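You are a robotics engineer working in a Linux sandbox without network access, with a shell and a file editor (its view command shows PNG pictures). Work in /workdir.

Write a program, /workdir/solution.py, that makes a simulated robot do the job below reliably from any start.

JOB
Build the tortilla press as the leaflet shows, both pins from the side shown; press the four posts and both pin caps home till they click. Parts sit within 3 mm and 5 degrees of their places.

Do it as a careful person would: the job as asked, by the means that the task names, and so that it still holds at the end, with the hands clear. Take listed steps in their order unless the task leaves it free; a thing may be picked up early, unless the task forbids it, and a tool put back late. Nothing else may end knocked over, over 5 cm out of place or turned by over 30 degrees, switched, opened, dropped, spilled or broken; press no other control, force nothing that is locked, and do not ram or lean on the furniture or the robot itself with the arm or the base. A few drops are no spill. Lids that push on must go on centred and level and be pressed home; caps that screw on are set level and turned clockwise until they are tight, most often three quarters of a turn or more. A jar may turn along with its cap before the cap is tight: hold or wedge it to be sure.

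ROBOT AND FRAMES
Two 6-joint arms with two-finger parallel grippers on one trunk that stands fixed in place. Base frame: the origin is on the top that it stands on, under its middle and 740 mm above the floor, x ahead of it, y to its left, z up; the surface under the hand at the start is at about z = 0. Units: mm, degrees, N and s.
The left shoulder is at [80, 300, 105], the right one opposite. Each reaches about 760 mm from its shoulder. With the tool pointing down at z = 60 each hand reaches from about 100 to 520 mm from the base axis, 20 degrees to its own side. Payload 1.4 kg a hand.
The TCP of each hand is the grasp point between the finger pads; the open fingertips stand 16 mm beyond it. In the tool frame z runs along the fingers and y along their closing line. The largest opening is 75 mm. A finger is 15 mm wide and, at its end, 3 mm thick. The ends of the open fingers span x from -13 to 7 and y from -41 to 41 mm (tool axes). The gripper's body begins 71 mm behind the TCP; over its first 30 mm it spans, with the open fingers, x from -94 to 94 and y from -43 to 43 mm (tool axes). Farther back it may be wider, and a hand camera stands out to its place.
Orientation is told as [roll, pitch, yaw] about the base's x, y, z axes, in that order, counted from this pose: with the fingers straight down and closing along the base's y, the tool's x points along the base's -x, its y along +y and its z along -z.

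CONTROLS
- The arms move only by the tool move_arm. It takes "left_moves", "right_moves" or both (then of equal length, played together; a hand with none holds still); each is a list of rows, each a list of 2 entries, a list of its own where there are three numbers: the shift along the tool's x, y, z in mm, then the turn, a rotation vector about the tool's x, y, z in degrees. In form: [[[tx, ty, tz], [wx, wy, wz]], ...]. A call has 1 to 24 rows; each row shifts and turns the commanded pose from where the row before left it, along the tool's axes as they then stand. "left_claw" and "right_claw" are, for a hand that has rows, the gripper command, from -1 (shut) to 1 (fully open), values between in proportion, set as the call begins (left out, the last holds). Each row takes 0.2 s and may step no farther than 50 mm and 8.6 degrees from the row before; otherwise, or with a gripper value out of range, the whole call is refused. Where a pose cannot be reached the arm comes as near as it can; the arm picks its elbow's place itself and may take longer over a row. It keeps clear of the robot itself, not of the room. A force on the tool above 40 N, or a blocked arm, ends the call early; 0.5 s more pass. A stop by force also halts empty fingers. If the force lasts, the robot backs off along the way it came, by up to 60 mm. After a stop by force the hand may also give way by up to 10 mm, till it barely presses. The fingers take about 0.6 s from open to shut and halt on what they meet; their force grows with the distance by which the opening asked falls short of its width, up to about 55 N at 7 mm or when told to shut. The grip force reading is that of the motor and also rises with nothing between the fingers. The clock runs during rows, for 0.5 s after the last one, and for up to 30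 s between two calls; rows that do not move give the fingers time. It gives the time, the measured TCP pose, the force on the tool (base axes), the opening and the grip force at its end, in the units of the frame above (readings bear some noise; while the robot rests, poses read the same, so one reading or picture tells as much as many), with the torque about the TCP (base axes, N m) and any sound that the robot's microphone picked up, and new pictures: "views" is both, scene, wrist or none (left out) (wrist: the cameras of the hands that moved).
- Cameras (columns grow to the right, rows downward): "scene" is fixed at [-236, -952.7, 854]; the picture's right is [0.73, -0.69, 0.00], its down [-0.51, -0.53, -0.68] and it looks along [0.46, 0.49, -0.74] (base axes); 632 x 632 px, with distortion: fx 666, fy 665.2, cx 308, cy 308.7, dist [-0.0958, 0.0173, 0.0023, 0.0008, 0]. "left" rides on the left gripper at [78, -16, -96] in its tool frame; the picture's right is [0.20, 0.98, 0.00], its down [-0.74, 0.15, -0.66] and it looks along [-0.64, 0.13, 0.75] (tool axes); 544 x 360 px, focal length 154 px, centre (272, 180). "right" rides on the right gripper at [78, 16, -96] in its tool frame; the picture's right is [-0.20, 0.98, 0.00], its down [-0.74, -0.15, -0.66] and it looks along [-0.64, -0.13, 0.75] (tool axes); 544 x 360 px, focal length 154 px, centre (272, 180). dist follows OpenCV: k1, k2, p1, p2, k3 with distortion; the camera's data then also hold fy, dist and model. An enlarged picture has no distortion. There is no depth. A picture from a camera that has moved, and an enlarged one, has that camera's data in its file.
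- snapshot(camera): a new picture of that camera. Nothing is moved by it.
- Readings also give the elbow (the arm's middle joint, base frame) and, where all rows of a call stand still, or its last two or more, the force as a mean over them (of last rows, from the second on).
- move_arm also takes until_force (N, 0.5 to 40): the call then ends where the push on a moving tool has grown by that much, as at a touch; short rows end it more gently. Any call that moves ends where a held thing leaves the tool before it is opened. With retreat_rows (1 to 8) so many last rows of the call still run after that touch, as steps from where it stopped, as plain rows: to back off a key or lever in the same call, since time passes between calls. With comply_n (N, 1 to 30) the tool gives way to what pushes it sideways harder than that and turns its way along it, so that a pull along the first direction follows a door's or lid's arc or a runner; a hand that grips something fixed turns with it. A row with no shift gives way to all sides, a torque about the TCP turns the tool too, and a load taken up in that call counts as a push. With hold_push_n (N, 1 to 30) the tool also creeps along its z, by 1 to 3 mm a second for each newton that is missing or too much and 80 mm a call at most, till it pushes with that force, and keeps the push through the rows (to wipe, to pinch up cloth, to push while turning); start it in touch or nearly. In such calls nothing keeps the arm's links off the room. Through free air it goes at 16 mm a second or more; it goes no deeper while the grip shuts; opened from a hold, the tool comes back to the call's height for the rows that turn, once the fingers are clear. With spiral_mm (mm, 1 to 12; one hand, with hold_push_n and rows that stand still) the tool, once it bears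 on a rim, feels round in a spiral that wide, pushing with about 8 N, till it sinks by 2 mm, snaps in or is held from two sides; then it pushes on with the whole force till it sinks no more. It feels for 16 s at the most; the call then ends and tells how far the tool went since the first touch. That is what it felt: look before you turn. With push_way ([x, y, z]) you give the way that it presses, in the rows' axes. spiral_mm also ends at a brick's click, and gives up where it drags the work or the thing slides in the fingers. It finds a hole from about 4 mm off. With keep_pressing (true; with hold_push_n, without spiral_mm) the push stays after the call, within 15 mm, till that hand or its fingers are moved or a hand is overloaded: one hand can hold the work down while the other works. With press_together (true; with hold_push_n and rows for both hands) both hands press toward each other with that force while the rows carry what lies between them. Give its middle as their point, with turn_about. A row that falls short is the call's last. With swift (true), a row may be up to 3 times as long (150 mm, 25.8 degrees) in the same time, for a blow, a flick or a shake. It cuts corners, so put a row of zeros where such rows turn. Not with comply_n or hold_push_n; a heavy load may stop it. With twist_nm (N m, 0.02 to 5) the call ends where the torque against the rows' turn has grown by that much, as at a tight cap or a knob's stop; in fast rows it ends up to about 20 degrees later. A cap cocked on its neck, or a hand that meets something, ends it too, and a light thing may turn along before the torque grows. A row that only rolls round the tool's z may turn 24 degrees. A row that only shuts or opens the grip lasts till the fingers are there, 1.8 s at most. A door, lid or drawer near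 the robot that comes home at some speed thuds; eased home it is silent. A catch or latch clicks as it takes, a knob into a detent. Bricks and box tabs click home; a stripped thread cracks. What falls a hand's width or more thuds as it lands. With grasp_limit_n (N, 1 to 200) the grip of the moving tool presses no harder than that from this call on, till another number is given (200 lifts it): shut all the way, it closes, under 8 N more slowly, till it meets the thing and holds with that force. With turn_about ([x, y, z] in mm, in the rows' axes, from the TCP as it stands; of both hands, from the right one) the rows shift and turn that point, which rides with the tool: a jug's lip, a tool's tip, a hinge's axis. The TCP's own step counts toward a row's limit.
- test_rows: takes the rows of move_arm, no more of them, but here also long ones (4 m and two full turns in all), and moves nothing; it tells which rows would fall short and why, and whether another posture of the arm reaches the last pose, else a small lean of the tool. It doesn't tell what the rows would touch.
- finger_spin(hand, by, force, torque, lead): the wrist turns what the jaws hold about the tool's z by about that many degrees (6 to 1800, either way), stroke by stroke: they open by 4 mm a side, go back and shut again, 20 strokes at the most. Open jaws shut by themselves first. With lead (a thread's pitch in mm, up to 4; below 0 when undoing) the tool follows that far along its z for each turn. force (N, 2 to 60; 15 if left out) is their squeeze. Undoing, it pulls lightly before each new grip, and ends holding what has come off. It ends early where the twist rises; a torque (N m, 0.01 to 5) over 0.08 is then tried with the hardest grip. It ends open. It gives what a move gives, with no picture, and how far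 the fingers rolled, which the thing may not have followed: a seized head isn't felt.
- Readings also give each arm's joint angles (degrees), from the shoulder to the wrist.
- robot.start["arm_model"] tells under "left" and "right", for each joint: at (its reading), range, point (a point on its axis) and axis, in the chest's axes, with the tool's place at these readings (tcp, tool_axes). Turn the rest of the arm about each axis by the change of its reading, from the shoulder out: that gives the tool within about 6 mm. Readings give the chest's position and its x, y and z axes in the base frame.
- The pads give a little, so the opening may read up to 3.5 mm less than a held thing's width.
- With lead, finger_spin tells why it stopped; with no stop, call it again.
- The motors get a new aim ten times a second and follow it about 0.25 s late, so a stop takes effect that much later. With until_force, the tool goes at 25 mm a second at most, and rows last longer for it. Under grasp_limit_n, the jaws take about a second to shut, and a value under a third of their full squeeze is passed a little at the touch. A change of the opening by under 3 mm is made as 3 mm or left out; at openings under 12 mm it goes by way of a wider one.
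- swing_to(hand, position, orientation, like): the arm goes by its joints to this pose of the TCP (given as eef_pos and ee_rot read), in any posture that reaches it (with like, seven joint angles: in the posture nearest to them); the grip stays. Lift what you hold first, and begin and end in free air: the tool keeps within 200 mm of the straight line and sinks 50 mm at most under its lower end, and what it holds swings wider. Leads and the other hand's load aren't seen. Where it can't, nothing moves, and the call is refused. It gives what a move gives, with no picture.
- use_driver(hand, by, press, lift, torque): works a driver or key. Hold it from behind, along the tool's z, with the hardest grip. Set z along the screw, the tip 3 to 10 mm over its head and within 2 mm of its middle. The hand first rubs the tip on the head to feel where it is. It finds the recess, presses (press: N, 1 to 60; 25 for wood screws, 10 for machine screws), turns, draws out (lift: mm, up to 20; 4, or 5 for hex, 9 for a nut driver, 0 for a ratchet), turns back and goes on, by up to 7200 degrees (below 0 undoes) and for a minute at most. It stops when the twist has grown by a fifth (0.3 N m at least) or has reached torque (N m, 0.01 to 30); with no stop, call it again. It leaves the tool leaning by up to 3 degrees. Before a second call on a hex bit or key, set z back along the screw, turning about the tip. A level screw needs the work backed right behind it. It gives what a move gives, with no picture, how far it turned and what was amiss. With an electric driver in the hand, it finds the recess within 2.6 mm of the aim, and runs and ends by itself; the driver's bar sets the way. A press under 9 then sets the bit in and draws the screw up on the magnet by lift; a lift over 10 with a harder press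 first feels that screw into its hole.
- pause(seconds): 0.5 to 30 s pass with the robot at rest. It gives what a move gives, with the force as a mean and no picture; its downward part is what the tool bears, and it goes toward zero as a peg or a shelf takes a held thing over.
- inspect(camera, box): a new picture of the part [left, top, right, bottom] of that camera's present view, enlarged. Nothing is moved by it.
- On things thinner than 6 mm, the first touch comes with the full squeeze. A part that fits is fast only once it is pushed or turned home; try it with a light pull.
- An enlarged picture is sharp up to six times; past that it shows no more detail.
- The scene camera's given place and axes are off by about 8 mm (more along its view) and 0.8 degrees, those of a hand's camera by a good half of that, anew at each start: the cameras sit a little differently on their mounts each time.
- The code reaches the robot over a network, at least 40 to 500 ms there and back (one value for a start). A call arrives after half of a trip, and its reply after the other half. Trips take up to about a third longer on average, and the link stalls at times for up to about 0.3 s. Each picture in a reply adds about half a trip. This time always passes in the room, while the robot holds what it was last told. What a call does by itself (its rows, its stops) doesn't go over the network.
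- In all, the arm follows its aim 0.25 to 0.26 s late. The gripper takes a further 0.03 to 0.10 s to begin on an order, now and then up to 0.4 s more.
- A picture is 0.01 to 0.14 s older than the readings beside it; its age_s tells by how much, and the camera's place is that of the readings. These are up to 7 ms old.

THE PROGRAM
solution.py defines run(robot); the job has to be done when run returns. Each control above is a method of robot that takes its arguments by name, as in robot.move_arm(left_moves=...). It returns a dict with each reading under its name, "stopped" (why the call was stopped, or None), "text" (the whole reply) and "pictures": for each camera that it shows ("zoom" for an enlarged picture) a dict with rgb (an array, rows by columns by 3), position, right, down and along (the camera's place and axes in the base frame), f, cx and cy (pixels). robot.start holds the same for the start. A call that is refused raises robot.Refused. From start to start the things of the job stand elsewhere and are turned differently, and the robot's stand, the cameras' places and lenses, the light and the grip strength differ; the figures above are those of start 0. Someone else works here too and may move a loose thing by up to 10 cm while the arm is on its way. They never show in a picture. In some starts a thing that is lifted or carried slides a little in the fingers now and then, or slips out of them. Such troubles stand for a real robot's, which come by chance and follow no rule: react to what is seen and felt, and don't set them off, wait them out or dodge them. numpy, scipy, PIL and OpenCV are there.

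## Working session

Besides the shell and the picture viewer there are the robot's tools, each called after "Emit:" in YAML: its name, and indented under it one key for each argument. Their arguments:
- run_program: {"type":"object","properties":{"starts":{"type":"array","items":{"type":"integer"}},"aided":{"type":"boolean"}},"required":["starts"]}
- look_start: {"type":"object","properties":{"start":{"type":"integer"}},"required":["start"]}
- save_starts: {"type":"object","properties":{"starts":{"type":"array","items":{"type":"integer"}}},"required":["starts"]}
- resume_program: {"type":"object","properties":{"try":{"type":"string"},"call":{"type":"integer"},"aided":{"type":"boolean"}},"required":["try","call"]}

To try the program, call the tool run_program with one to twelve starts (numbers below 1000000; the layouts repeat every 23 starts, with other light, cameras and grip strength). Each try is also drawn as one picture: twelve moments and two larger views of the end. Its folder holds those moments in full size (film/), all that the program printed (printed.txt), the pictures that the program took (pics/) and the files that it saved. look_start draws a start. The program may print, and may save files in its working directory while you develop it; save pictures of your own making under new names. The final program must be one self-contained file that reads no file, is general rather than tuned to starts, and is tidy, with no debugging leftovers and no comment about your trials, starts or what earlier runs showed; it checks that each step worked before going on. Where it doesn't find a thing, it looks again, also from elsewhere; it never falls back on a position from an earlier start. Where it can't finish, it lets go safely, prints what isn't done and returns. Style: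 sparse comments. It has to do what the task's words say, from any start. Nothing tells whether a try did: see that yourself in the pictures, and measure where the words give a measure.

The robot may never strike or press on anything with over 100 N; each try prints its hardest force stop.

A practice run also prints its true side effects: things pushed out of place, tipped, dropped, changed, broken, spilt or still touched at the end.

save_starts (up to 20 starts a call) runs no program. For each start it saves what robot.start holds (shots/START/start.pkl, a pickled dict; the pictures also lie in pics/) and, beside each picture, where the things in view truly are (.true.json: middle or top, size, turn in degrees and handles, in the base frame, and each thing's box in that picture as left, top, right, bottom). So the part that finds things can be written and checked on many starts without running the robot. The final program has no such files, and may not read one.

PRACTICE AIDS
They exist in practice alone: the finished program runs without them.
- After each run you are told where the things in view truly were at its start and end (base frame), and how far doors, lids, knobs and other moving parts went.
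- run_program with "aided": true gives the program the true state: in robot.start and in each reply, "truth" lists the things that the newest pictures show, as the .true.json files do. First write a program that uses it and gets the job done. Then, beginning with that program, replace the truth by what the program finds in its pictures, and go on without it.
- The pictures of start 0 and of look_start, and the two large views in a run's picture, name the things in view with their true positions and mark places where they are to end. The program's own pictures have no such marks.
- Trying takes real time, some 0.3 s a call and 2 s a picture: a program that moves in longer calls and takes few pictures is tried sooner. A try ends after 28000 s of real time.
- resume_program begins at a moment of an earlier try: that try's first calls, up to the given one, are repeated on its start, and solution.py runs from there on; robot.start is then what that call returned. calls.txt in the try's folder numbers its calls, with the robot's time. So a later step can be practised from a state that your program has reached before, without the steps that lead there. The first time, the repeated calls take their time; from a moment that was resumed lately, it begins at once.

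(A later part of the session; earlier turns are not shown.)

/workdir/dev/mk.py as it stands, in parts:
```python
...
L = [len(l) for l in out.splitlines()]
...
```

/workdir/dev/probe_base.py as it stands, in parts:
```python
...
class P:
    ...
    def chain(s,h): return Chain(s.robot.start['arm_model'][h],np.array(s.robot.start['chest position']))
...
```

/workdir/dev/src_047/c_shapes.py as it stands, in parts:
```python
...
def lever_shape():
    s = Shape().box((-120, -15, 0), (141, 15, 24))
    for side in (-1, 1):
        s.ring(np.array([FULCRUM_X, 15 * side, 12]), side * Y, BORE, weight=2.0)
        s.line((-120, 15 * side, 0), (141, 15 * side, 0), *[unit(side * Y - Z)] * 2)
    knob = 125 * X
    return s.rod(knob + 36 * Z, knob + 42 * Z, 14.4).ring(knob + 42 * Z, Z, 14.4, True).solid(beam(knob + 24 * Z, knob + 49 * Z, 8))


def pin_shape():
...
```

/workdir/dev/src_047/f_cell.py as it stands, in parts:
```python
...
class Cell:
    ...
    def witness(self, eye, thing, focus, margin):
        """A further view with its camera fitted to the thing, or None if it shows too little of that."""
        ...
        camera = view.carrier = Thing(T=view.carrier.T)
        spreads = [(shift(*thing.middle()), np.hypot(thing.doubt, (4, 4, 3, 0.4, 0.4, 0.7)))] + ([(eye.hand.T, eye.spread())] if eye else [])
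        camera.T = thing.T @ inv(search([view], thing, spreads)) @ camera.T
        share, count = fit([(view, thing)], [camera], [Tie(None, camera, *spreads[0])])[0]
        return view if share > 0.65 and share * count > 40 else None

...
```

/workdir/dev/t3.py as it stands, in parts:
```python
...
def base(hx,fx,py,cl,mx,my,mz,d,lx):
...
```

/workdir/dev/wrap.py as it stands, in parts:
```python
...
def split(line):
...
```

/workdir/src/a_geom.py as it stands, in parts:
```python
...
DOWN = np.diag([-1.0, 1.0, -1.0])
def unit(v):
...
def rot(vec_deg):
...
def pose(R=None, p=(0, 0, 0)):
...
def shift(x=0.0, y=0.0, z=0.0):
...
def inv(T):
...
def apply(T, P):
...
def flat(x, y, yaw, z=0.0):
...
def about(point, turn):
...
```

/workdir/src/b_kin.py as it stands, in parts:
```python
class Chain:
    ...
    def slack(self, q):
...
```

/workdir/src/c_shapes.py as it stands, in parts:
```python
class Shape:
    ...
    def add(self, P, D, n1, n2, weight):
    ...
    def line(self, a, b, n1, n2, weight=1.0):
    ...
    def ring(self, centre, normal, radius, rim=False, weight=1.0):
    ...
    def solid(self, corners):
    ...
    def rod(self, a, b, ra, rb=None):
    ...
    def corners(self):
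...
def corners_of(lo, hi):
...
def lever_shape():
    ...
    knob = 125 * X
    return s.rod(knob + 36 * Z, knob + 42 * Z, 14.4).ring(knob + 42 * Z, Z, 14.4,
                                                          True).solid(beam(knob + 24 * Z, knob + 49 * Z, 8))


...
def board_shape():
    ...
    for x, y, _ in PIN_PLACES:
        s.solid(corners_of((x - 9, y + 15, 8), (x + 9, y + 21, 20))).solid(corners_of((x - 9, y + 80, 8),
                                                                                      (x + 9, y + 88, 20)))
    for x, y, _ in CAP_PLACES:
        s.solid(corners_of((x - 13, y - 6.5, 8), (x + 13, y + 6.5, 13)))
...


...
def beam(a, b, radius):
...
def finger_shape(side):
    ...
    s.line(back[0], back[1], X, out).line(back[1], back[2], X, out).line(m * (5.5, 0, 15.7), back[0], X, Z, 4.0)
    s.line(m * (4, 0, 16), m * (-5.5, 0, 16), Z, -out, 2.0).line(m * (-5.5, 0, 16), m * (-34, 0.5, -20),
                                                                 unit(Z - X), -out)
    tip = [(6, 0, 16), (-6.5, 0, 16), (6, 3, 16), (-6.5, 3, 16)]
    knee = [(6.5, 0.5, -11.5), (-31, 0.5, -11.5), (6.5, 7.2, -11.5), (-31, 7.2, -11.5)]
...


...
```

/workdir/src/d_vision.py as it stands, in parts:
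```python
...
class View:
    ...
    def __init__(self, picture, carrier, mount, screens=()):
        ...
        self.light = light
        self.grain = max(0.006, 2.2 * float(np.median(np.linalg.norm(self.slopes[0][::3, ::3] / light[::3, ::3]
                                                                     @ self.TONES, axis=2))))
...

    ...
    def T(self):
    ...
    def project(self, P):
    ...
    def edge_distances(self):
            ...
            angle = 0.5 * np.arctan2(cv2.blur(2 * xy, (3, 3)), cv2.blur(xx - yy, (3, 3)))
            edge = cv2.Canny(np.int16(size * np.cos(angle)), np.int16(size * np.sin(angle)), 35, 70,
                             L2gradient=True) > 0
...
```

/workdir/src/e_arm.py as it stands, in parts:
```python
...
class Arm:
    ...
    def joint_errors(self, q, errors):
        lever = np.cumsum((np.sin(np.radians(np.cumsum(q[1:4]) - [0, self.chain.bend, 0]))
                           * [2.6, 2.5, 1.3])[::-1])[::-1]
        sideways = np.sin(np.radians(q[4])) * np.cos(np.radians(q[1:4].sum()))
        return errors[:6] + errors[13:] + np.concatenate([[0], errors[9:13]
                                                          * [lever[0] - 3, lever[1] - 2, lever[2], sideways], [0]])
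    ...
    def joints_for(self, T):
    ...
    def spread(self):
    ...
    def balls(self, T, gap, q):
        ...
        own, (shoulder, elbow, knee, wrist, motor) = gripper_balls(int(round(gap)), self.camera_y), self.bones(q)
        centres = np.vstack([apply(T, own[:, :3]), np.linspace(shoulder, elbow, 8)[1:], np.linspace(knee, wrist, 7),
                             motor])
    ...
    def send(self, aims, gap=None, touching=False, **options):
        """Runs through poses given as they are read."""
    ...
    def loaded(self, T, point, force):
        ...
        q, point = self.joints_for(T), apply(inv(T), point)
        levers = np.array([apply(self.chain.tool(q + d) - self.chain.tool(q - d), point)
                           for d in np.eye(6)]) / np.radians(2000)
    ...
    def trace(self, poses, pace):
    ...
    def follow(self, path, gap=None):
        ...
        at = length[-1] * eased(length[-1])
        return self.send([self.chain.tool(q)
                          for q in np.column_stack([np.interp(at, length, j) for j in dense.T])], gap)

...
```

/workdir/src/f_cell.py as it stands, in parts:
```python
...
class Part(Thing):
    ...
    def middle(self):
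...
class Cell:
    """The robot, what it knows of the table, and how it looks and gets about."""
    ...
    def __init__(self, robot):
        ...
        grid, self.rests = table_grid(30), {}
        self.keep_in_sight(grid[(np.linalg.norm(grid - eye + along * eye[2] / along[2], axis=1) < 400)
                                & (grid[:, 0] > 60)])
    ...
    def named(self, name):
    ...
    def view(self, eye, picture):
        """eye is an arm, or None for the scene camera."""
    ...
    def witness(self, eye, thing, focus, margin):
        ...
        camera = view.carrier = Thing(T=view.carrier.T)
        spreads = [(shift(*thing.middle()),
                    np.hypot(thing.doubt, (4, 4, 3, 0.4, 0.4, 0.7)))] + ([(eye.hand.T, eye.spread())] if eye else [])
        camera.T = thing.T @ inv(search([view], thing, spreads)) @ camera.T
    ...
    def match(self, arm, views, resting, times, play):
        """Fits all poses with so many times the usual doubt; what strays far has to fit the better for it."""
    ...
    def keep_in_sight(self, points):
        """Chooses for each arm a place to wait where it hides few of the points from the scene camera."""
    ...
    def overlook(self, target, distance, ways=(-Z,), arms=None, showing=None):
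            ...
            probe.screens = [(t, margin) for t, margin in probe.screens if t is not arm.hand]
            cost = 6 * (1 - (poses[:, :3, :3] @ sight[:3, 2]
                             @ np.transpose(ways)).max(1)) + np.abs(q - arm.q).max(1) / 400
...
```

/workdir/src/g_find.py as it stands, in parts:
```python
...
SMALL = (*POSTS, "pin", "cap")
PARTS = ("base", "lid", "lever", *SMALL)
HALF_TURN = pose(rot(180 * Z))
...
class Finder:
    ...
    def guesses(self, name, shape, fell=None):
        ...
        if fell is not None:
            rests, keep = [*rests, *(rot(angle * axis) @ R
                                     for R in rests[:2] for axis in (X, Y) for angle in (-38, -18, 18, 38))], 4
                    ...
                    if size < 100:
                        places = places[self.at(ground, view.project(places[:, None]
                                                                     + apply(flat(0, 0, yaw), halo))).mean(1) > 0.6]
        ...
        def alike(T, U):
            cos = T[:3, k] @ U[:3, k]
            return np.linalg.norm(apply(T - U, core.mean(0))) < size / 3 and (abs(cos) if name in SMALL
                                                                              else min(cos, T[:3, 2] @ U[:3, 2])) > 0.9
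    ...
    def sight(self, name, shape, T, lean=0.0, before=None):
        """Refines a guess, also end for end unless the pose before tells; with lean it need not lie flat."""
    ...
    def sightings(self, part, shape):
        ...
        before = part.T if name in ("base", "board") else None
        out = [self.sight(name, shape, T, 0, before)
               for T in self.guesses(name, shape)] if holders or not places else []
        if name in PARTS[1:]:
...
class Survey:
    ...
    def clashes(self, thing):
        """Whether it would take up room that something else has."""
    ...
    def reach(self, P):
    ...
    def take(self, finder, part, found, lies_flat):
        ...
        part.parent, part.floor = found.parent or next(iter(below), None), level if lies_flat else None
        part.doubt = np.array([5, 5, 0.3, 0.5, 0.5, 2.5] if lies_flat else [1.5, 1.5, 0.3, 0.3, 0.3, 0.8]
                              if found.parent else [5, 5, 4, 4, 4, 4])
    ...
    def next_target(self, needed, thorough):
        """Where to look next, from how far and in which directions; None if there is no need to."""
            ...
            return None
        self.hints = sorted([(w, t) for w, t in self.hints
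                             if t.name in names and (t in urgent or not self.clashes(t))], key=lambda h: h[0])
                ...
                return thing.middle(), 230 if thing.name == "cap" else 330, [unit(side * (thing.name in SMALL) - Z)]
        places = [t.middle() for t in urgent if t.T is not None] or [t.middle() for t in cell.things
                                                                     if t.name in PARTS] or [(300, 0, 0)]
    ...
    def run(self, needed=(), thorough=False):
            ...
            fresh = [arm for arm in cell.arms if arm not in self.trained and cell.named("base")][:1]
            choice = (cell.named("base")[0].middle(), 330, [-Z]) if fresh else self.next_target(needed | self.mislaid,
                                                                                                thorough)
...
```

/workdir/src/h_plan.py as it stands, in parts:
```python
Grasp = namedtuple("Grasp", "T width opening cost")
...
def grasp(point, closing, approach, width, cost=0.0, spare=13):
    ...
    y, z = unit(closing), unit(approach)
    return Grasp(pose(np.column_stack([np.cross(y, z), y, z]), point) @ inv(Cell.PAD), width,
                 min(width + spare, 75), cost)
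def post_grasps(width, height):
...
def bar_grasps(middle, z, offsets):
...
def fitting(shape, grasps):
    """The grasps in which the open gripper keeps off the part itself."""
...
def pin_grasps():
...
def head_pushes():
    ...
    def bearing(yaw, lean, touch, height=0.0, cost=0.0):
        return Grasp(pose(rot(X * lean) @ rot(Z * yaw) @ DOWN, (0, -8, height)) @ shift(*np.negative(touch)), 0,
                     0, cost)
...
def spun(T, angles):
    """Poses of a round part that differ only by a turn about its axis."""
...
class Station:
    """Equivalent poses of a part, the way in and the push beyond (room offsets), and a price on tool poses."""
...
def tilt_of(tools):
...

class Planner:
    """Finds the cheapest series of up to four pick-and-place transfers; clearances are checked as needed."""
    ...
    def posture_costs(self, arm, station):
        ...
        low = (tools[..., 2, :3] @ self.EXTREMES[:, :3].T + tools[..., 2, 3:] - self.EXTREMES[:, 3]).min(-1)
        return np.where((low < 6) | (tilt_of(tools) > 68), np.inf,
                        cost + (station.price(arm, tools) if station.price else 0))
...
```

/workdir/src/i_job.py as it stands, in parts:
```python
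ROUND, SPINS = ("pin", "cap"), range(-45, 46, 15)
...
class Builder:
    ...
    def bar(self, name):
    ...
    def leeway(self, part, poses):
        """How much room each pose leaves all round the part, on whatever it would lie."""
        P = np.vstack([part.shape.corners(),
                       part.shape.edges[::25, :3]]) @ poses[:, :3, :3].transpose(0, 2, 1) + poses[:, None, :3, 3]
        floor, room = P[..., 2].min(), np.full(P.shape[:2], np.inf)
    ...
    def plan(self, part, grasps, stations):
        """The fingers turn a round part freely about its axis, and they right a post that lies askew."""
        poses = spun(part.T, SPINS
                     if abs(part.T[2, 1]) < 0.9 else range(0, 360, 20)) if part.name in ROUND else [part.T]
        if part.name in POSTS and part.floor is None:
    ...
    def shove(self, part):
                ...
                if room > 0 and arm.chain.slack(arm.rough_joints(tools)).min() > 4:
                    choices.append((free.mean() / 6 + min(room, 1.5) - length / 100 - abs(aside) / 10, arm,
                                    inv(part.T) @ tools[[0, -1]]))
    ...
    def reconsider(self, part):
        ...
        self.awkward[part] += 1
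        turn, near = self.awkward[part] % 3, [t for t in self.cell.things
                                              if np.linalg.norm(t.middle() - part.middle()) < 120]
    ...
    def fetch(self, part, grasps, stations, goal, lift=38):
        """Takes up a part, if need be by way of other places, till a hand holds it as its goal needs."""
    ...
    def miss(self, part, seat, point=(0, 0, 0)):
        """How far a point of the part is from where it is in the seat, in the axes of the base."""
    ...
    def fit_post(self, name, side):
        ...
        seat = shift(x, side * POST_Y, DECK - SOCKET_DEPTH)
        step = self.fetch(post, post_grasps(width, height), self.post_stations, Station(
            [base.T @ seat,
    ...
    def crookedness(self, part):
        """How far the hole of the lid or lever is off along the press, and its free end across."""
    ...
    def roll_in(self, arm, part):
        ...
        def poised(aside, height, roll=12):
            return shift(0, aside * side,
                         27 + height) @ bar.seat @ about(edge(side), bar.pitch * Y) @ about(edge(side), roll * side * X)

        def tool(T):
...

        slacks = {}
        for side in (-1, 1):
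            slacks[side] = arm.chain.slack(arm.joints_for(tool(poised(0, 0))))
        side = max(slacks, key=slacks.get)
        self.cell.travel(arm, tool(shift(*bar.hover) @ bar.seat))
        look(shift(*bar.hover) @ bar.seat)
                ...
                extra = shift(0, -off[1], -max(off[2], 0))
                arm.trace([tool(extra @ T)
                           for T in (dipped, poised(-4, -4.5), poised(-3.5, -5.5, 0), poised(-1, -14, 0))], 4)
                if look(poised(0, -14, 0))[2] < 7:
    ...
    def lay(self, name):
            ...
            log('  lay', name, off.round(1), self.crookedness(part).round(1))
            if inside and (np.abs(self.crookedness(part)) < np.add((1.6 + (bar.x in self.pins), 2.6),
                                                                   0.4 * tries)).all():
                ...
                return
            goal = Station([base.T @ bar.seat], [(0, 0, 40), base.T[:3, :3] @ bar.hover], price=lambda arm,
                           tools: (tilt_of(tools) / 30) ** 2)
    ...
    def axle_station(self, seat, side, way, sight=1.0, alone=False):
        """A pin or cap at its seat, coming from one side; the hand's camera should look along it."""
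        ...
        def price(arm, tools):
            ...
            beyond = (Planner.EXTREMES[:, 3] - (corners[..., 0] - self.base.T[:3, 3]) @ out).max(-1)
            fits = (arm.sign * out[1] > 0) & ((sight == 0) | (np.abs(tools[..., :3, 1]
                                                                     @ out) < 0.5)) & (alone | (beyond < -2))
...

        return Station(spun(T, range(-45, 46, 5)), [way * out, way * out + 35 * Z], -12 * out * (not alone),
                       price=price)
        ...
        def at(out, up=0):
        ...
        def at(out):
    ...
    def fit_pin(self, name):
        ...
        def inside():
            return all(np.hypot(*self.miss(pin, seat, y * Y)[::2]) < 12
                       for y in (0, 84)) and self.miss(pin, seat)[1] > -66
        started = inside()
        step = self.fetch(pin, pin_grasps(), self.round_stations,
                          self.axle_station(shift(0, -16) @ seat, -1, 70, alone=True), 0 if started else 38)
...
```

```bash
cd /workdir; cat > dev/sub.py <<'E'
import re
def sub(f,a,b):
    f=f if f[0]=='/' else '/workdir/'+f
    s=open(f).read(); assert s.count(a)==1,(f,a,s.count(a)); open(f,'w').write(s.replace(a,b))
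def rep(f,first,n,new):
    """replace n lines starting with the one that contains first"""
    f='/workdir/src/'+f; L=open(f).read().splitlines(True); k=[i for i,l in enumerate(L) if first in l]
    assert len(k)==1,(f,first,k); k=k[0]; ind=re.match(' *',L[k])[0]
    L[k:k+n]=[(ind+l if l else '')+'\n' for l in new.strip('\n').split('\n')]; open(f,'w').write(''.join(L))
E
python3 - <<'E'
exec(open('/workdir/dev/sub.py').read())
rep('c_shapes.py','return s.rod(knob + 36',2,'''
s.rod(knob + 36 * Z, knob + 42 * Z, 14.4).ring(knob + 42 * Z, Z, 14.4, True)
return s.solid(beam(knob + 24 * Z, knob + 49 * Z, 8))''')
rep('c_shapes.py','s.solid(corners_of((x - 9, y + 15, 8)',2,'''
s.solid(corners_of((x - 9, y + 15, 8), (x + 9, y + 21, 20)))
s.solid(corners_of((x - 9, y + 80, 8), (x + 9, y + 88, 20)))''')
rep('c_shapes.py','s.line(m * (4, 0, 16)',2,'''
s.line(m * (4, 0, 16), m * (-5.5, 0, 16), Z, -out, 2.0)
s.line(m * (-5.5, 0, 16), m * (-34, 0.5, -20), unit(Z - X), -out)''')
rep('d_vision.py','self.grain = max(',2,'''
contrast = np.linalg.norm(self.slopes[0][::3, ::3] / light[::3, ::3] @ self.TONES, axis=2)
self.grain = max(0.006, 2.2 * float(np.median(contrast)))''')
rep('d_vision.py','edge = cv2.Canny(',2,'''
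dx, dy = np.int16(size * np.cos(angle)), np.int16(size * np.sin(angle))
edge = cv2.Canny(dx, dy, 35, 70, L2gradient=True) > 0''')
rep('e_arm.py','lever = np.cumsum((np.sin',2,'''
"""Fixed offsets, passing ones, and the sag under the arm's weight."""
moments = np.sin(np.radians(np.cumsum(q[1:4]) - [0, self.chain.bend, 0])) * [2.6, 2.5, 1.3]
lever = np.cumsum(moments[::-1])[::-1]''')
rep('e_arm.py','return errors[:6] + errors[13:]',2,'''
sag = errors[9:13] * [lever[0] - 3, lever[1] - 2, lever[2], sideways]
return errors[:6] + errors[13:] + np.concatenate([[0], sag, [0]])''')
rep('e_arm.py','centres = np.vstack([apply(T, own',2,'''
limbs = np.linspace(shoulder, elbow, 8)[1:], np.linspace(knee, wrist, 7), motor
centres = np.vstack([apply(T, own[:, :3]), *limbs])''')
rep('e_arm.py','levers = np.array([apply(self.chain',3,'''
shifts = np.array([apply(self.chain.tool(q + d) - self.chain.tool(q - d), point) for d in np.eye(6)])
return q + shifts / np.radians(2000) @ force / self.STIFFNESS''')
rep('e_arm.py','return self.send([self.chain.tool(q)\n',2,'''
Q = np.column_stack([np.interp(at, length, j) for j in dense.T])
return self.send([self.chain.tool(q) for q in Q], gap)''')
rep('f_cell.py','self.keep_in_sight(grid[',2,'''
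centre = eye - along * eye[2] / along[2]
self.keep_in_sight(grid[(np.linalg.norm(grid - centre, axis=1) < 400) & (grid[:, 0] > 60)])''')
rep('f_cell.py','spreads = [(shift(*thing.middle()),\n',2,'''
spreads = [(shift(*thing.middle()), np.hypot(thing.doubt, (4, 4, 3, 0.4, 0.4, 0.7)))]
spreads += [(eye.hand.T, eye.spread())] if eye else []''')
rep('f_cell.py','cost = 6 * (1 - (poses',2,'''
facing = (poses[:, :3, :3] @ sight[:3, 2] @ np.transpose(ways)).max(1)
cost = 6 * (1 - facing) + np.abs(q - arm.q).max(1) / 400''')
rep('g_find.py','rests, keep = [*rests, *(rot',2,'''
leaning = [rot(angle * axis) @ R for R in rests[:2] for axis in (X, Y) for angle in (-38, -18, 18, 38)]
rests, keep = [*rests, *leaning], 4''')
rep('g_find.py','places = places[self.at(ground',2,'''
around = view.project(places[:, None] + apply(flat(0, 0, yaw), halo))
places = places[self.at(ground, around).mean(1) > 0.6]''')
rep('g_find.py','return np.linalg.norm(apply(T - U',2,'''
parallel = abs(cos) if name in SMALL else min(cos, T[:3, 2] @ U[:3, 2])
return np.linalg.norm(apply(T - U, core.mean(0))) < size / 3 and parallel > 0.9''')
rep('g_find.py','out = [self.sight(name, shape, T, 0, before)\n',2,'''
guesses = self.guesses(name, shape) if holders or not places else []
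out = [self.sight(name, shape, T, 0, before) for T in guesses]''')
rep('g_find.py','part.doubt = np.array([5, 5, 0.3',2,'''
loose = [1.5, 1.5, 0.3, 0.3, 0.3, 0.8] if found.parent else [5, 5, 4, 4, 4, 4]
part.doubt = np.array([5, 5, 0.3, 0.5, 0.5, 2.5] if lies_flat else loose)''')
rep('g_find.py','self.hints = sorted([(w, t)',2,'''
self.hints = [(w, t) for w, t in self.hints if t.name in names and (t in urgent or not self.clashes(t))]
self.hints.sort(key=lambda h: h[0])''')
rep('g_find.py','places = [t.middle() for t in urgent',8,'''
clues = [t for t in urgent if t.T is not None] or [t for t in cell.things if t.name in PARTS]
near = np.linalg.norm(self.grid[:, None] - ([t.middle() for t in clues] or [300 * X]), axis=2).min(1)
reachable = (self.reach(self.grid) < 620) & (self.grid[:, 0] > 0)
interest = self.unseen * (np.exp(-(near / 170) ** 2) + 0.15 * bool(urgent)) * reachable
rows = len(np.unique(self.grid[:, 1]))
interest = cv2.GaussianBlur(interest.reshape(rows, -1), (0, 0), 70 / self.STEP).ravel()
return (self.grid[interest.argmax()], 340, [-Z]) if urgent or interest.max() > 0.25 else None''')
rep('g_find.py','choice = (cell.named("base")[0].middle()',2,'''
if fresh:
    choice = cell.named("base")[0].middle(), 330, [-Z]
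else:
    choice = self.next_target(needed | self.mislaid, thorough)''')
rep('h_plan.py','return Grasp(pose(np.column_stack([np.cross(y, z)',2,'''
pads = pose(np.column_stack([np.cross(y, z), y, z]), point)
return Grasp(pads @ inv(Cell.PAD), width, min(width + spare, 75), cost)''')
rep('h_plan.py','return Grasp(pose(rot(X * lean)',2,'''
face = pose(rot(X * lean) @ rot(Z * yaw) @ DOWN, (0, -8, height))
return Grasp(face @ shift(*np.negative(touch)), 0, 0, cost)''')
rep('h_plan.py','return np.where((low < 6)',2,'''
cost = cost + (station.price(arm, tools) if station.price else 0)
return np.where((low < 6) | (tilt_of(tools) > 68), np.inf, cost)''')
rep('i_job.py','P = np.vstack([part.shape.corners(),\n',2,'''
points = np.vstack([part.shape.corners(), part.shape.edges[::25, :3]])
P = points @ poses[:, :3, :3].transpose(0, 2, 1) + poses[:, None, :3, 3]''')
rep('i_job.py','poses = spun(part.T, SPINS\n',2,'''
poses = [part.T]
if part.name in ROUND:
    poses = spun(part.T, SPINS if abs(part.T[2, 1]) < 0.9 else range(0, 360, 20))''')
rep('i_job.py','choices.append((free.mean()',2,'''
merit = free.mean() / 6 + min(room, 1.5) - length / 100 - abs(aside) / 10
choices.append((merit, arm, inv(part.T) @ tools[[0, -1]]))''')
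rep('i_job.py','turn, near = self.awkward',2,'''
turn = self.awkward[part] % 3
near = [t for t in self.cell.things if np.linalg.norm(t.middle() - part.middle()) < 120]''')
rep('i_job.py','step = self.fetch(post, post_grasps',3,'''
goal = Station([base.T @ seat, base.T @ seat @ HALF_TURN], [(0, 0, 45)], price=tilt_price(9))
step = self.fetch(post, post_grasps(width, height), self.post_stations, goal)''')
rep('i_job.py','return shift(0, aside * side,\n',2,'''
tilt = about(edge(side), bar.pitch * Y) @ about(edge(side), roll * side * X)
return shift(0, aside * side, 27 + height) @ bar.seat @ tilt''')
rep('i_job.py','arm.trace([tool(extra @ T)\n',2,'''
rolling = dipped, poised(-4, -4.5), poised(-3.5, -5.5, 0), poised(-1, -14, 0)
arm.trace([tool(extra @ T) for T in rolling], 4)''')
rep('i_job.py','if inside and (np.abs(self.crookedness',2,'''
allowed = np.add((1.6 + (bar.x in self.pins), 2.6), 0.4 * tries)
if inside and (np.abs(self.crookedness(part)) < allowed).all():''')
rep('i_job.py','goal = Station([base.T @ bar.seat]',4,'''
goal = Station([base.T @ bar.seat], [(0, 0, 40), base.T[:3, :3] @ bar.hover], price=tilt_price(30))
grasps = fitting(part.shape, bar_grasps(*bar.hold))
step = self.fetch(part, grasps, self.table_stations, goal, 0 if inside else 38)''')
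rep('i_job.py','fits = (arm.sign * out[1] > 0)',2,'''
across = (sight == 0) | (np.abs(tools[..., :3, 1] @ out) < 0.5)
fits = (arm.sign * out[1] > 0) & across & (alone | (beyond < -2))''')
rep('i_job.py','return Station(spun(T, range(-45, 46, 5))',2,'''
ways = [way * out, way * out + 35 * Z]
return Station(spun(T, range(-45, 46, 5)), ways, -12 * out * (not alone), price=price)''')
rep('i_job.py','return all(np.hypot(*self.miss(pin, seat, y * Y)[::2]) < 12',2,'''
in_line = all(np.hypot(*self.miss(pin, seat, y * Y)[::2]) < 12 for y in (0, 84))
return in_line and self.miss(pin, seat)[1] > -66''')
rep('i_job.py','step = self.fetch(pin, pin_grasps()',2,'''
goal = self.axle_station(shift(0, -16) @ seat, -1, 70, alone=True)
step = self.fetch(pin, pin_grasps(), self.round_stations, goal, 0 if started else 38)''')
rep('i_job.py','slacks = {}',4,'''
slacks = {}
for side in (-1, 1):
    slacks[side] = arm.chain.slack(arm.joints_for(tool(poised(0, 0))))
side = max(slacks, key=slacks.get)''')
sub('src/h_plan.py','''class Planner:''','''def tilt_price(scale):
    return lambda arm, tools: (tilt_of(tools) / scale) ** 2


class Planner:''')
E
python3 dev/mk.py; grep -n -A22 "def next_target" src/g_find.py | tail -12; sed -n '/def next_target/,/def run/p' src/g_find.py | tail -14; sed -n '/def fit_post/,/def above/p' src/i_job.py; sh dev/fk.sh | grep -c '!!'; cut -c1-150 /tmp/a.txt | head -3; cat /tmp/a.txt /tmp/b.txt | wc -l
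```

```text
unused: []
2502 lines; {100: 214, 120: 0, 130: 0, 140: 0, 150: 0}
386-            visits = self.spent[tuple(thing.middle() // 70)] = self.spent.get(tuple(thing.middle() // 70), 0) + 1
387-            if visits <= 2 and thing.name == "leaflet":
388-                return thing.middle(), 420, [unit(thing.T[:3, 0] - 0.8 * Z)]
389-            if visits <= 2 + 2 * (thing.name in needed):
390-                side = rot(50 * (visits // 3) * Z) @ thing.T[:3, 1] * (1, 1, 0) * (-1) ** visits
391-                return thing.middle(), 230 if thing.name == "cap" else 330, [unit(side * (thing.name in SMALL) - Z)]
392-        clues = [t for t in urgent if t.T is not None] or [t for t in cell.things if t.name in PARTS]
393-        near = np.linalg.norm(self.grid[:, None] - ([t.middle() for t in clues] or [300 * X]), axis=2).min(1)
394-        reachable = (self.reach(self.grid) < 620) & (self.grid[:, 0] > 0)
395-        interest = self.unseen * (np.exp(-(near / 170) ** 2) + 0.15 * bool(urgent)) * reachable
396-        rows = len(np.unique(self.grid[:, 1]))
397-        interest = cv2.GaussianBlur(interest.reshape(rows, -1), (0, 0), 70 / self.STEP).ravel()
            if visits <= 2 and thing.name == "leaflet":
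                return thing.middle(), 420, [unit(thing.T[:3, 0] - 0.8 * Z)]
            if visits <= 2 + 2 * (thing.name in needed):
                side = rot(50 * (visits // 3) * Z) @ thing.T[:3, 1] * (1, 1, 0) * (-1) ** visits
                return thing.middle(), 230 if thing.name == "cap" else 330, [unit(side * (thing.name in SMALL) - Z)]
        clues = [t for t in urgent if t.T is not None] or [t for t in cell.things if t.name in PARTS]
        near = np.linalg.norm(self.grid[:, None] - ([t.middle() for t in clues] or [300 * X]), axis=2).min(1)
        reachable = (self.reach(self.grid) < 620) & (self.grid[:, 0] > 0)
        interest = self.unseen * (np.exp(-(near / 170) ** 2) + 0.15 * bool(urgent)) * reachable
        rows = len(np.unique(self.grid[:, 1]))
        interest = cv2.GaussianBlur(interest.reshape(rows, -1), (0, 0), 70 / self.STEP).ravel()
        return (self.grid[interest.argmax()], 340, [-Z]) if urgent or interest.max() > 0.25 else None

    def run(self, needed=(), thorough=False):
    def fit_post(self, name, side):
        cell, base, (width, height, x) = self.cell, self.base, POSTS[name]
        post = self.find(name)
        seat = shift(x, side * POST_Y, DECK - SOCKET_DEPTH)
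        goal = Station([base.T @ seat, base.T @ seat @ HALF_TURN], [(0, 0, 45)], price=tilt_price(9))
        step = self.fetch(post, post_grasps(width, height), self.post_stations, goal)
        arm = step.arm
        if step.target[1][:3, 0] @ base.T[:3, 0] < 0:
            seat = seat @ HALF_TURN

        def above(z):
0
0 [ 289. -369.] [55, -115] 23s lid 7 r-5>-5 | pin 14 r-16>-7 | cap 7 r-14>-14 bl-61 | lever 7 r-5>-5 | pin 14 r-16>-5 | cap 12 r-15>-15 bl-55
1 [345. -28.] [130, -55] 28s lid 16 l0>0,r-20>-20 | pin 9 r15>5 | cap 9 r-43>-43 bl-40 | lever 16 l0>0,l-20>-20 | pin 11 r16>5 | cap 8 r18>18 bl-40
2 [ 346. -217.] [55, -55] 20s lid 7 r-5>-5 | pin 12 r21>16 | cap 7 r-14>-14 bl-46 | lever 8 r-15>-15 | pin 12 r21>18 | cap 7 r-11>-11 bl-40
23
```

```bash
cd /workdir; wc solution.py; head -30 solution.py; ls
```

```text
  2502  15820 123890 solution.py
"""Builds the tortilla press: posts, lid, pin, cap, lever, pin, cap.

Edge models of the parts are fitted to the pictures. The fits also correct the arms' readings, a planner
chooses hands, grasps and regrasps, and every step is checked by sight, grip or click, and repeated if need be.
Poses are 4 x 4 matrices; units are mm, degrees and N.
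"""
import re
from collections import Counter, namedtuple
from functools import lru_cache
from itertools import product

import cv2
import numpy as np
from scipy.spatial import ConvexHull
from scipy.spatial.transform import Rotation

X, Y, Z = np.eye(3)
DOWN = np.diag([-1.0, 1.0, -1.0])


def unit(v):
    v = np.asarray(v, float)
    return v / max(np.linalg.norm(v), 1e-12)


def rot(vec_deg):
    return cv2.Rodrigues(np.radians(np.asarray(vec_deg, float)))[0]


def rotvec(R):
dev
pics
runs
shots
solution.py
src
start0
```

```bash
cd /workdir; python3 dev/mk.py; md5sum solution.py; cp solution.py dev/final_048.py; free -m; df -h /workdir | tail -1
```

```text
unused: []
2502 lines; {100: 214, 120: 0, 130: 0, 140: 0, 150: 0}
c31ba81c5b59f9d86c991616b93d7056  solution.py
               total        used        free      shared  buff/cache   available
Mem:            3984         438        2650          13        1190        3546
Swap:              0           0           0
/dev/vda        252G   14G   68G  17% /
```

Emit:
run_program:
  starts: [172,173,174,175,176,177]

```text
start 172: the program ran to its end; ended at 844 s after 573 calls; force stops 0; side effects: none; picture: runs/048_start172/film.png
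truly, at the start (base frame, mm): press base middle [340.0, 70.0, 14.0], turned -90.0 degrees; press lid middle [340.0, 326.0, 21.0], turned 3.0 degrees; press lever middle [460.0, 320.0, 25.0], turned 0.0 degrees; hinge pin middle [203.0, -237.0, 22.0], turned 0.0 degrees; hinge pin middle [258.0, -238.0, 22.0], turned 0.0 degrees; short post middle [204.0, 227.0, 8.0], turned 165.0 degrees; short post middle [145.0, 151.0, 8.0], turned 138.0 degrees; tall post middle [391.0, -98.0, 8.0], turned -81.0 degrees; tall post middle [415.0, -209.0, 8.0], turned -104.0 degrees; pin cap middle [311.0, -199.0, 17.0], turned 180.0 degrees; pin cap middle [310.0, -259.0, 17.0], turned 180.0 degrees; pin board middle [257.0, -234.0, 11.0], turned -90.0 degrees; cactus jelly jar middle [320.0, 495.0, 41.0], turned -90.0 degrees; post rack middle [255.0, -95.0, 10.0], turned -90.0 degrees; tortilla press leaflet middle [597.0, 43.0, 133.0], turned -91.0 degrees; gift crate middle [347.0, 665.0, 20.0], turned -90.0 degrees
truly, at the end (base frame, mm): press base middle [340.0, 70.0, 14.0], turned -90.0 degrees; press lid middle [352.0, 70.0, 48.0], turned -90.0 degrees; press lever middle [350.0, 71.0, 94.0], turned -90.0 degrees; hinge pin middle [236.0, 69.0, 81.0], turned 1.0 degrees; hinge pin middle [439.0, 67.0, 56.0], turned 180.0 degrees; short post middle [440.0, 93.0, 42.0], turned 90.0 degrees; short post middle [440.0, 46.0, 42.0], turned -90.0 degrees; tall post middle [236.0, 94.0, 54.0], turned -90.0 degrees; tall post middle [236.0, 47.0, 54.0], turned -90.0 degrees; pin cap middle [439.0, 110.0, 56.0], turned 180.0 degrees; pin cap middle [236.0, 112.0, 81.0], turned -179.0 degrees; cactus jelly jar middle [210.0, 495.0, 41.0], turned -90.0 degrees; cactus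 jelly jar middle [320.0, 495.0, 41.0], turned -90.0 degrees; gift crate middle [347.0, 665.0, 20.0], turned -90.0 degrees; pin board middle [257.0, -234.0, 11.0], turned -90.0 degrees; post rack middle [255.0, -95.0, 10.0], turned -90.0 degrees
The press is built.

start 173: the program ran to its end; ended at 677 s after 571 calls; force stops 0; side effects: none; picture: runs/048_start173/film.png
truly, at the start (base frame, mm): press base middle [340.0, -330.0, 14.0], turned -90.0 degrees; press lid middle [219.0, -107.0, 21.0], turned -110.0 degrees; press lever middle [485.0, 0.0, 25.0], turned -23.0 degrees; hinge pin middle [323.0, -671.0, 22.0], turned 3.0 degrees; hinge pin middle [378.0, -668.0, 22.0], turned 3.0 degrees; short post middle [398.0, -541.0, 8.0], turned 22.0 degrees; short post middle [372.0, -467.0, 8.0], turned -83.0 degrees; tall post middle [119.0, -603.0, 8.0], turned 111.0 degrees; tall post middle [130.0, -427.0, 8.0], turned 103.0 degrees; pin cap middle [428.0, -627.0, 17.0], turned -177.0 degrees; pin cap middle [431.0, -687.0, 17.0], turned -177.0 degrees; gift crate middle [347.0, 265.0, 20.0], turned -90.0 degrees; cactus jelly jar middle [320.0, 95.0, 41.0], turned -90.0 degrees; post rack middle [255.0, -495.0, 10.0], turned -90.0 degrees; cactus jelly jar middle [210.0, 95.0, 41.0], turned -90.0 degrees; pin board middle [377.0, -664.0, 11.0], turned -87.0 degrees
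truly, at the end (base frame, mm): press base middle [338.0, -329.0, 14.0], turned -90.0 degrees; press lid middle [350.0, -329.0, 48.0], turned -90.0 degrees; press lever middle [348.0, -329.0, 94.0], turned -90.0 degrees; hinge pin middle [234.0, -331.0, 81.0], turned 0.0 degrees; hinge pin middle [438.0, -332.0, 56.0], turned 0.0 degrees; short post middle [438.0, -353.0, 42.0], turned -90.0 degrees; short post middle [438.0, -306.0, 42.0], turned -91.0 degrees; tall post middle [234.0, -352.0, 54.0], turned 90.0 degrees; tall post middle [234.0, -305.0, 54.0], turned 90.0 degrees; pin cap middle [438.0, -289.0, 56.0], turned 180.0 degrees; pin cap middle [234.0, -288.0, 81.0], turned 180.0 degrees; gift crate middle [347.0, 265.0, 20.0], turned -90.0 degrees; post rack middle [255.0, -495.0, 10.0], turned -90.0 degrees; cactus jelly jar middle [320.0, 95.0, 41.0], turned -90.0 degrees
The press is built.

start 174: the program ran to its end; ended at 799 s after 618 calls; force stops 0; side effects: none; picture: runs/048_start174/film.png
truly, at the start (base frame, mm): press base middle [340.0, 70.0, 14.0], turned -90.0 degrees; press lid middle [290.0, 314.0, 21.0], turned -2.0 degrees; press lever middle [425.0, 349.0, 25.0], turned 2.0 degrees; hinge pin middle [186.0, -273.0, 22.0], turned 5.0 degrees; hinge pin middle [240.0, -268.0, 22.0], turned 5.0 degrees; short post middle [155.0, 196.0, 8.0], turned -51.0 degrees; short post middle [126.0, -93.0, 8.0], turned 45.0 degrees; tall post middle [469.0, -247.0, 8.0], turned -49.0 degrees; tall post middle [139.0, 40.0, 8.0], turned -137.0 degrees; pin cap middle [290.0, -225.0, 17.0], turned -175.0 degrees; pin cap middle [295.0, -285.0, 17.0], turned -175.0 degrees; pin board middle [240.0, -265.0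, 11.0], turned -85.0 degrees; cactus jelly jar middle [320.0, 495.0, 41.0], turned -90.0 degrees; post rack middle [255.0, -95.0, 10.0], turned -90.0 degrees; cactus jelly jar middle [210.0, 495.0, 41.0], turned -90.0 degrees; tortilla press leaflet middle [595.0, 33.0, 133.0], turned -89.0 degrees
truly, at the end (base frame, mm): press base middle [339.0, 71.0, 14.0], turned -90.0 degrees; press lid middle [352.0, 70.0, 48.0], turned -90.0 degrees; press lever middle [350.0, 71.0, 94.0], turned -90.0 degrees; hinge pin middle [235.0, 69.0, 81.0], turned 0.0 degrees; hinge pin middle [439.0, 69.0, 56.0], turned 180.0 degrees; short post middle [439.0, 95.0, 42.0], turned 90.0 degrees; short post middle [439.0, 47.0, 42.0], turned -90.0 degrees; tall post middle [235.0, 47.0, 54.0], turned -90.0 degrees; tall post middle [235.0, 94.0, 54.0], turned 91.0 degrees; pin cap middle [439.0, 112.0, 56.0], turned 180.0 degrees; pin cap middle [235.0, 112.0, 81.0], turned -180.0 degrees; cactus jelly jar middle [210.0, 495.0, 41.0], turned -90.0 degrees; cactus jelly jar middle [320.0, 495.0, 41.0], turned -90.0 degrees; gift crate middle [347.0, 665.0, 20.0], turned -90.0 degrees; pin board middle [240.0, -265.0, 11.0], turned -85.0 degrees; post rack middle [255.0, -95.0, 10.0], turned -90.0 degrees
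Trouble: the lid is not seen where it was expected.
The press is built.

start 175: the program ran to its end; ended at 868 s after 923 calls; force stops 0; side effects: none; picture: runs/048_start175/film.png
truly, at the start (base frame, mm): press base middle [297.0, -17.0, 14.0], turned -89.0 degrees; press lid middle [242.0, 235.0, 21.0], turned -91.0 degrees; press lever middle [502.0, 240.0, 25.0], turned 25.0 degrees; hinge pin middle [199.0, -368.0, 22.0], turned 2.0 degrees; hinge pin middle [254.0, -365.0, 22.0], turned 2.0 degrees; short post middle [148.0, -226.0, 8.0], turned 109.0 degrees; short post middle [227.0, -257.0, 8.0], turned -60.0 degrees; tall post middle [425.0, -280.0, 8.0], turned 59.0 degrees; tall post middle [79.0, -86.0, 8.0], turned -148.0 degrees; pin cap middle [305.0, -324.0, 17.0], turned -178.0 degrees; pin cap middle [308.0, -384.0, 17.0], turned -178.0 degrees; cactus jelly jar middle [320.0, 395.0, 41.0], turned -90.0 degrees; pin board middle [254.0, -361.0, 11.0], turned -88.0 degrees; post rack middle [258.0, -190.0, 10.0], turned -90.0 degrees; cactus jelly jar middle [210.0, 395.0, 41.0], turned -90.0 degrees; tortilla press leaflet middle [596.0, -124.0, 133.0], turned -90.0 degrees
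truly, at the end (base frame, mm): press base middle [296.0, -18.0, 14.0], turned -89.0 degrees; press lid middle [309.0, -18.0, 48.0], turned -89.0 degrees; press lever middle [307.0, -17.0, 94.0], turned -89.0 degrees; hinge pin middle [193.0, -21.0, 81.0], turned -178.0 degrees; hinge pin middle [397.0, -18.0, 56.0], turned -179.0 degrees; short post middle [397.0, -40.0, 42.0], turned -89.0 degrees; short post middle [396.0, 7.0, 42.0], turned -89.0 degrees; tall post middle [193.0, -43.0, 54.0], turned -89.0 degrees; tall post middle [192.0, 4.0, 54.0], turned 91.0 degrees; pin cap middle [396.0, 25.0, 56.0], turned -179.0 degrees; pin cap middle [191.0, 22.0, 81.0], turned 2.0 degrees; pin board middle [255.0, -361.0, 11.0], turned -87.0 degrees; post rack middle [258.0, -190.0, 10.0], turned -90.0 degrees; cactus jelly jar middle [210.0, 395.0, 41.0], turned -90.0 degrees; gift crate middle [347.0, 565.0, 20.0], turned -90.0 degrees; cactus jelly jar middle [320.0, 395.0, 41.0], turned -90.0 degrees
Trouble: the tall post is not seen where it was expected.
The press is built.

start 176: the program ran to its end; ended at 2825 s after 2162 calls; force stops 1, the hardest at 45 N; side effects: none; picture: runs/048_start176/film.png
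truly, at the start (base frame, mm): press base middle [340.0, -130.0, 14.0], turned -90.0 degrees; press lid middle [239.0, 98.0, 21.0], turned -39.0 degrees; press lever middle [426.0, 146.0, 25.0], turned 3.0 degrees; hinge pin middle [201.0, -456.0, 22.0], turned 7.0 degrees; hinge pin middle [256.0, -449.0, 22.0], turned 7.0 degrees; short post middle [441.0, -419.0, 8.0], turned 141.0 degrees; short post middle [142.0, -71.0, 8.0], turned 160.0 degrees; tall post middle [347.0, -296.0, 8.0], turned 78.0 degrees; tall post middle [437.0, -273.0, 8.0], turned 48.0 degrees; pin cap middle [303.0, -404.0, 17.0], turned -172.0 degrees; pin cap middle [311.0, -463.0, 17.0], turned -172.0 degrees; cactus jelly jar middle [320.0, 295.0, 41.0], turned -90.0 degrees; pin board middle [255.0, -445.0, 11.0], turned -82.0 degrees; cactus jelly jar middle [210.0, 295.0, 41.0], turned -90.0 degrees; gift crate middle [347.0, 465.0, 20.0], turned -90.0 degrees; post rack middle [255.0, -295.0, 10.0], turned -90.0 degrees
truly, at the end (base frame, mm): press base middle [342.0, -118.0, 14.0], turned -85.0 degrees; press lid middle [353.0, -117.0, 48.0], turned -85.0 degrees; press lever middle [426.0, 146.0, 25.0], turned 3.0 degrees; hinge pin middle [259.0, -47.0, 67.0], turned 85.0 degrees; hinge pin middle [442.0, -125.0, 57.0], turned 3.0 degrees; short post middle [443.0, -133.0, 42.0], turned 95.0 degrees; short post middle [439.0, -86.0, 42.0], turned -85.0 degrees; tall post middle [236.0, -104.0, 54.0], turned -85.0 degrees; tall post middle [240.0, -151.0, 54.0], turned -85.0 degrees; pin cap middle [289.0, -427.0, 9.0], turned -173.0 degrees; pin cap middle [296.0, 52.0, 30.0], turned 88.0 degrees; gift crate middle [347.0, 465.0, 20.0], turned -90.0 degrees; cactus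 jelly jar middle [210.0, 295.0, 41.0], turned -90.0 degrees; cactus jelly jar middle [320.0, 295.0, 41.0], turned -90.0 degrees; post rack middle [255.0, -295.0, 10.0], turned -90.0 degrees
Trouble: the pin does not go through.
Trouble: the base is not seen where it was expected.
Trouble: the base is not seen where it was expected.
Trouble: the base is not seen where it was expected.
Trouble: the base is not seen where it was expected.
Trouble: the base is not seen where it was expected.
Trouble: the base is not seen where it was expected.
Trouble: the base is not seen where it was expected.
Trouble: the base is not seen where it was expected.
Trouble: the right hand was stopped.
Trouble: the base is not seen where it was expected.
Trouble: the base is not seen where it was expected.
Trouble: the base is not seen where it was expected.
Not done: the lid's cap, the check of the lid, the lever, the lever's pin, the lever's cap, the check of the lever.

start 177: the program ran to its end; ended at 814 s after 595 calls; force stops 0; side effects: none; picture: runs/048_start177/film.png
truly, at the start (base frame, mm): press base middle [356.0, 81.0, 14.0], turned -88.0 degrees; press lid middle [271.0, 330.0, 21.0], turned 98.0 degrees; press lever middle [427.0, 331.0, 25.0], turned -4.0 degrees; hinge pin middle [246.0, -254.0, 22.0], turned 1.0 degrees; hinge pin middle [301.0, -253.0, 22.0], turned 1.0 degrees; short post middle [150.0, 102.0, 8.0], turned -82.0 degrees; short post middle [93.0, 37.0, 8.0], turned 96.0 degrees; tall post middle [432.0, -87.0, 8.0], turned -40.0 degrees; tall post middle [354.0, -104.0, 8.0], turned -93.0 degrees; pin cap middle [353.0, -213.0, 17.0], turned -179.0 degrees; pin cap middle [354.0, -273.0, 17.0], turned -179.0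 degrees; pin board middle [300.0, -249.0, 11.0], turned -89.0 degrees; cactus jelly jar middle [320.0, 495.0, 41.0], turned -90.0 degrees; post rack middle [255.0, -95.0, 10.0], turned -90.0 degrees; cactus jelly jar middle [210.0, 495.0, 41.0], turned -90.0 degrees; tortilla press leaflet middle [609.0, 39.0, 133.0], turned -89.0 degrees
truly, at the end (base frame, mm): press base middle [356.0, 81.0, 14.0], turned -88.0 degrees; press lid middle [368.0, 82.0, 48.0], turned -88.0 degrees; press lever middle [366.0, 82.0, 94.0], turned -88.0 degrees; hinge pin middle [252.0, 75.0, 81.0], turned 3.0 degrees; hinge pin middle [456.0, 83.0, 56.0], turned -178.0 degrees; short post middle [455.0, 109.0, 42.0], turned 92.0 degrees; short post middle [457.0, 61.0, 42.0], turned -88.0 degrees; tall post middle [251.0, 101.0, 54.0], turned 92.0 degrees; tall post middle [253.0, 54.0, 54.0], turned 93.0 degrees; pin cap middle [454.0, 126.0, 56.0], turned -178.0 degrees; pin cap middle [250.0, 118.0, 81.0], turned -177.0 degrees; cactus jelly jar middle [210.0, 495.0, 41.0], turned -90.0 degrees; cactus jelly jar middle [320.0, 495.0, 41.0], turned -90.0 degrees; gift crate middle [347.0, 665.0, 20.0], turned -90.0 degrees; pin board middle [301.0, -249.0, 11.0], turned -89.0 degrees; post rack middle [255.0, -95.0, 10.0], turned -90.0 degrees
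Trouble: the lid is not seen where it was expected.
The press is built.
```

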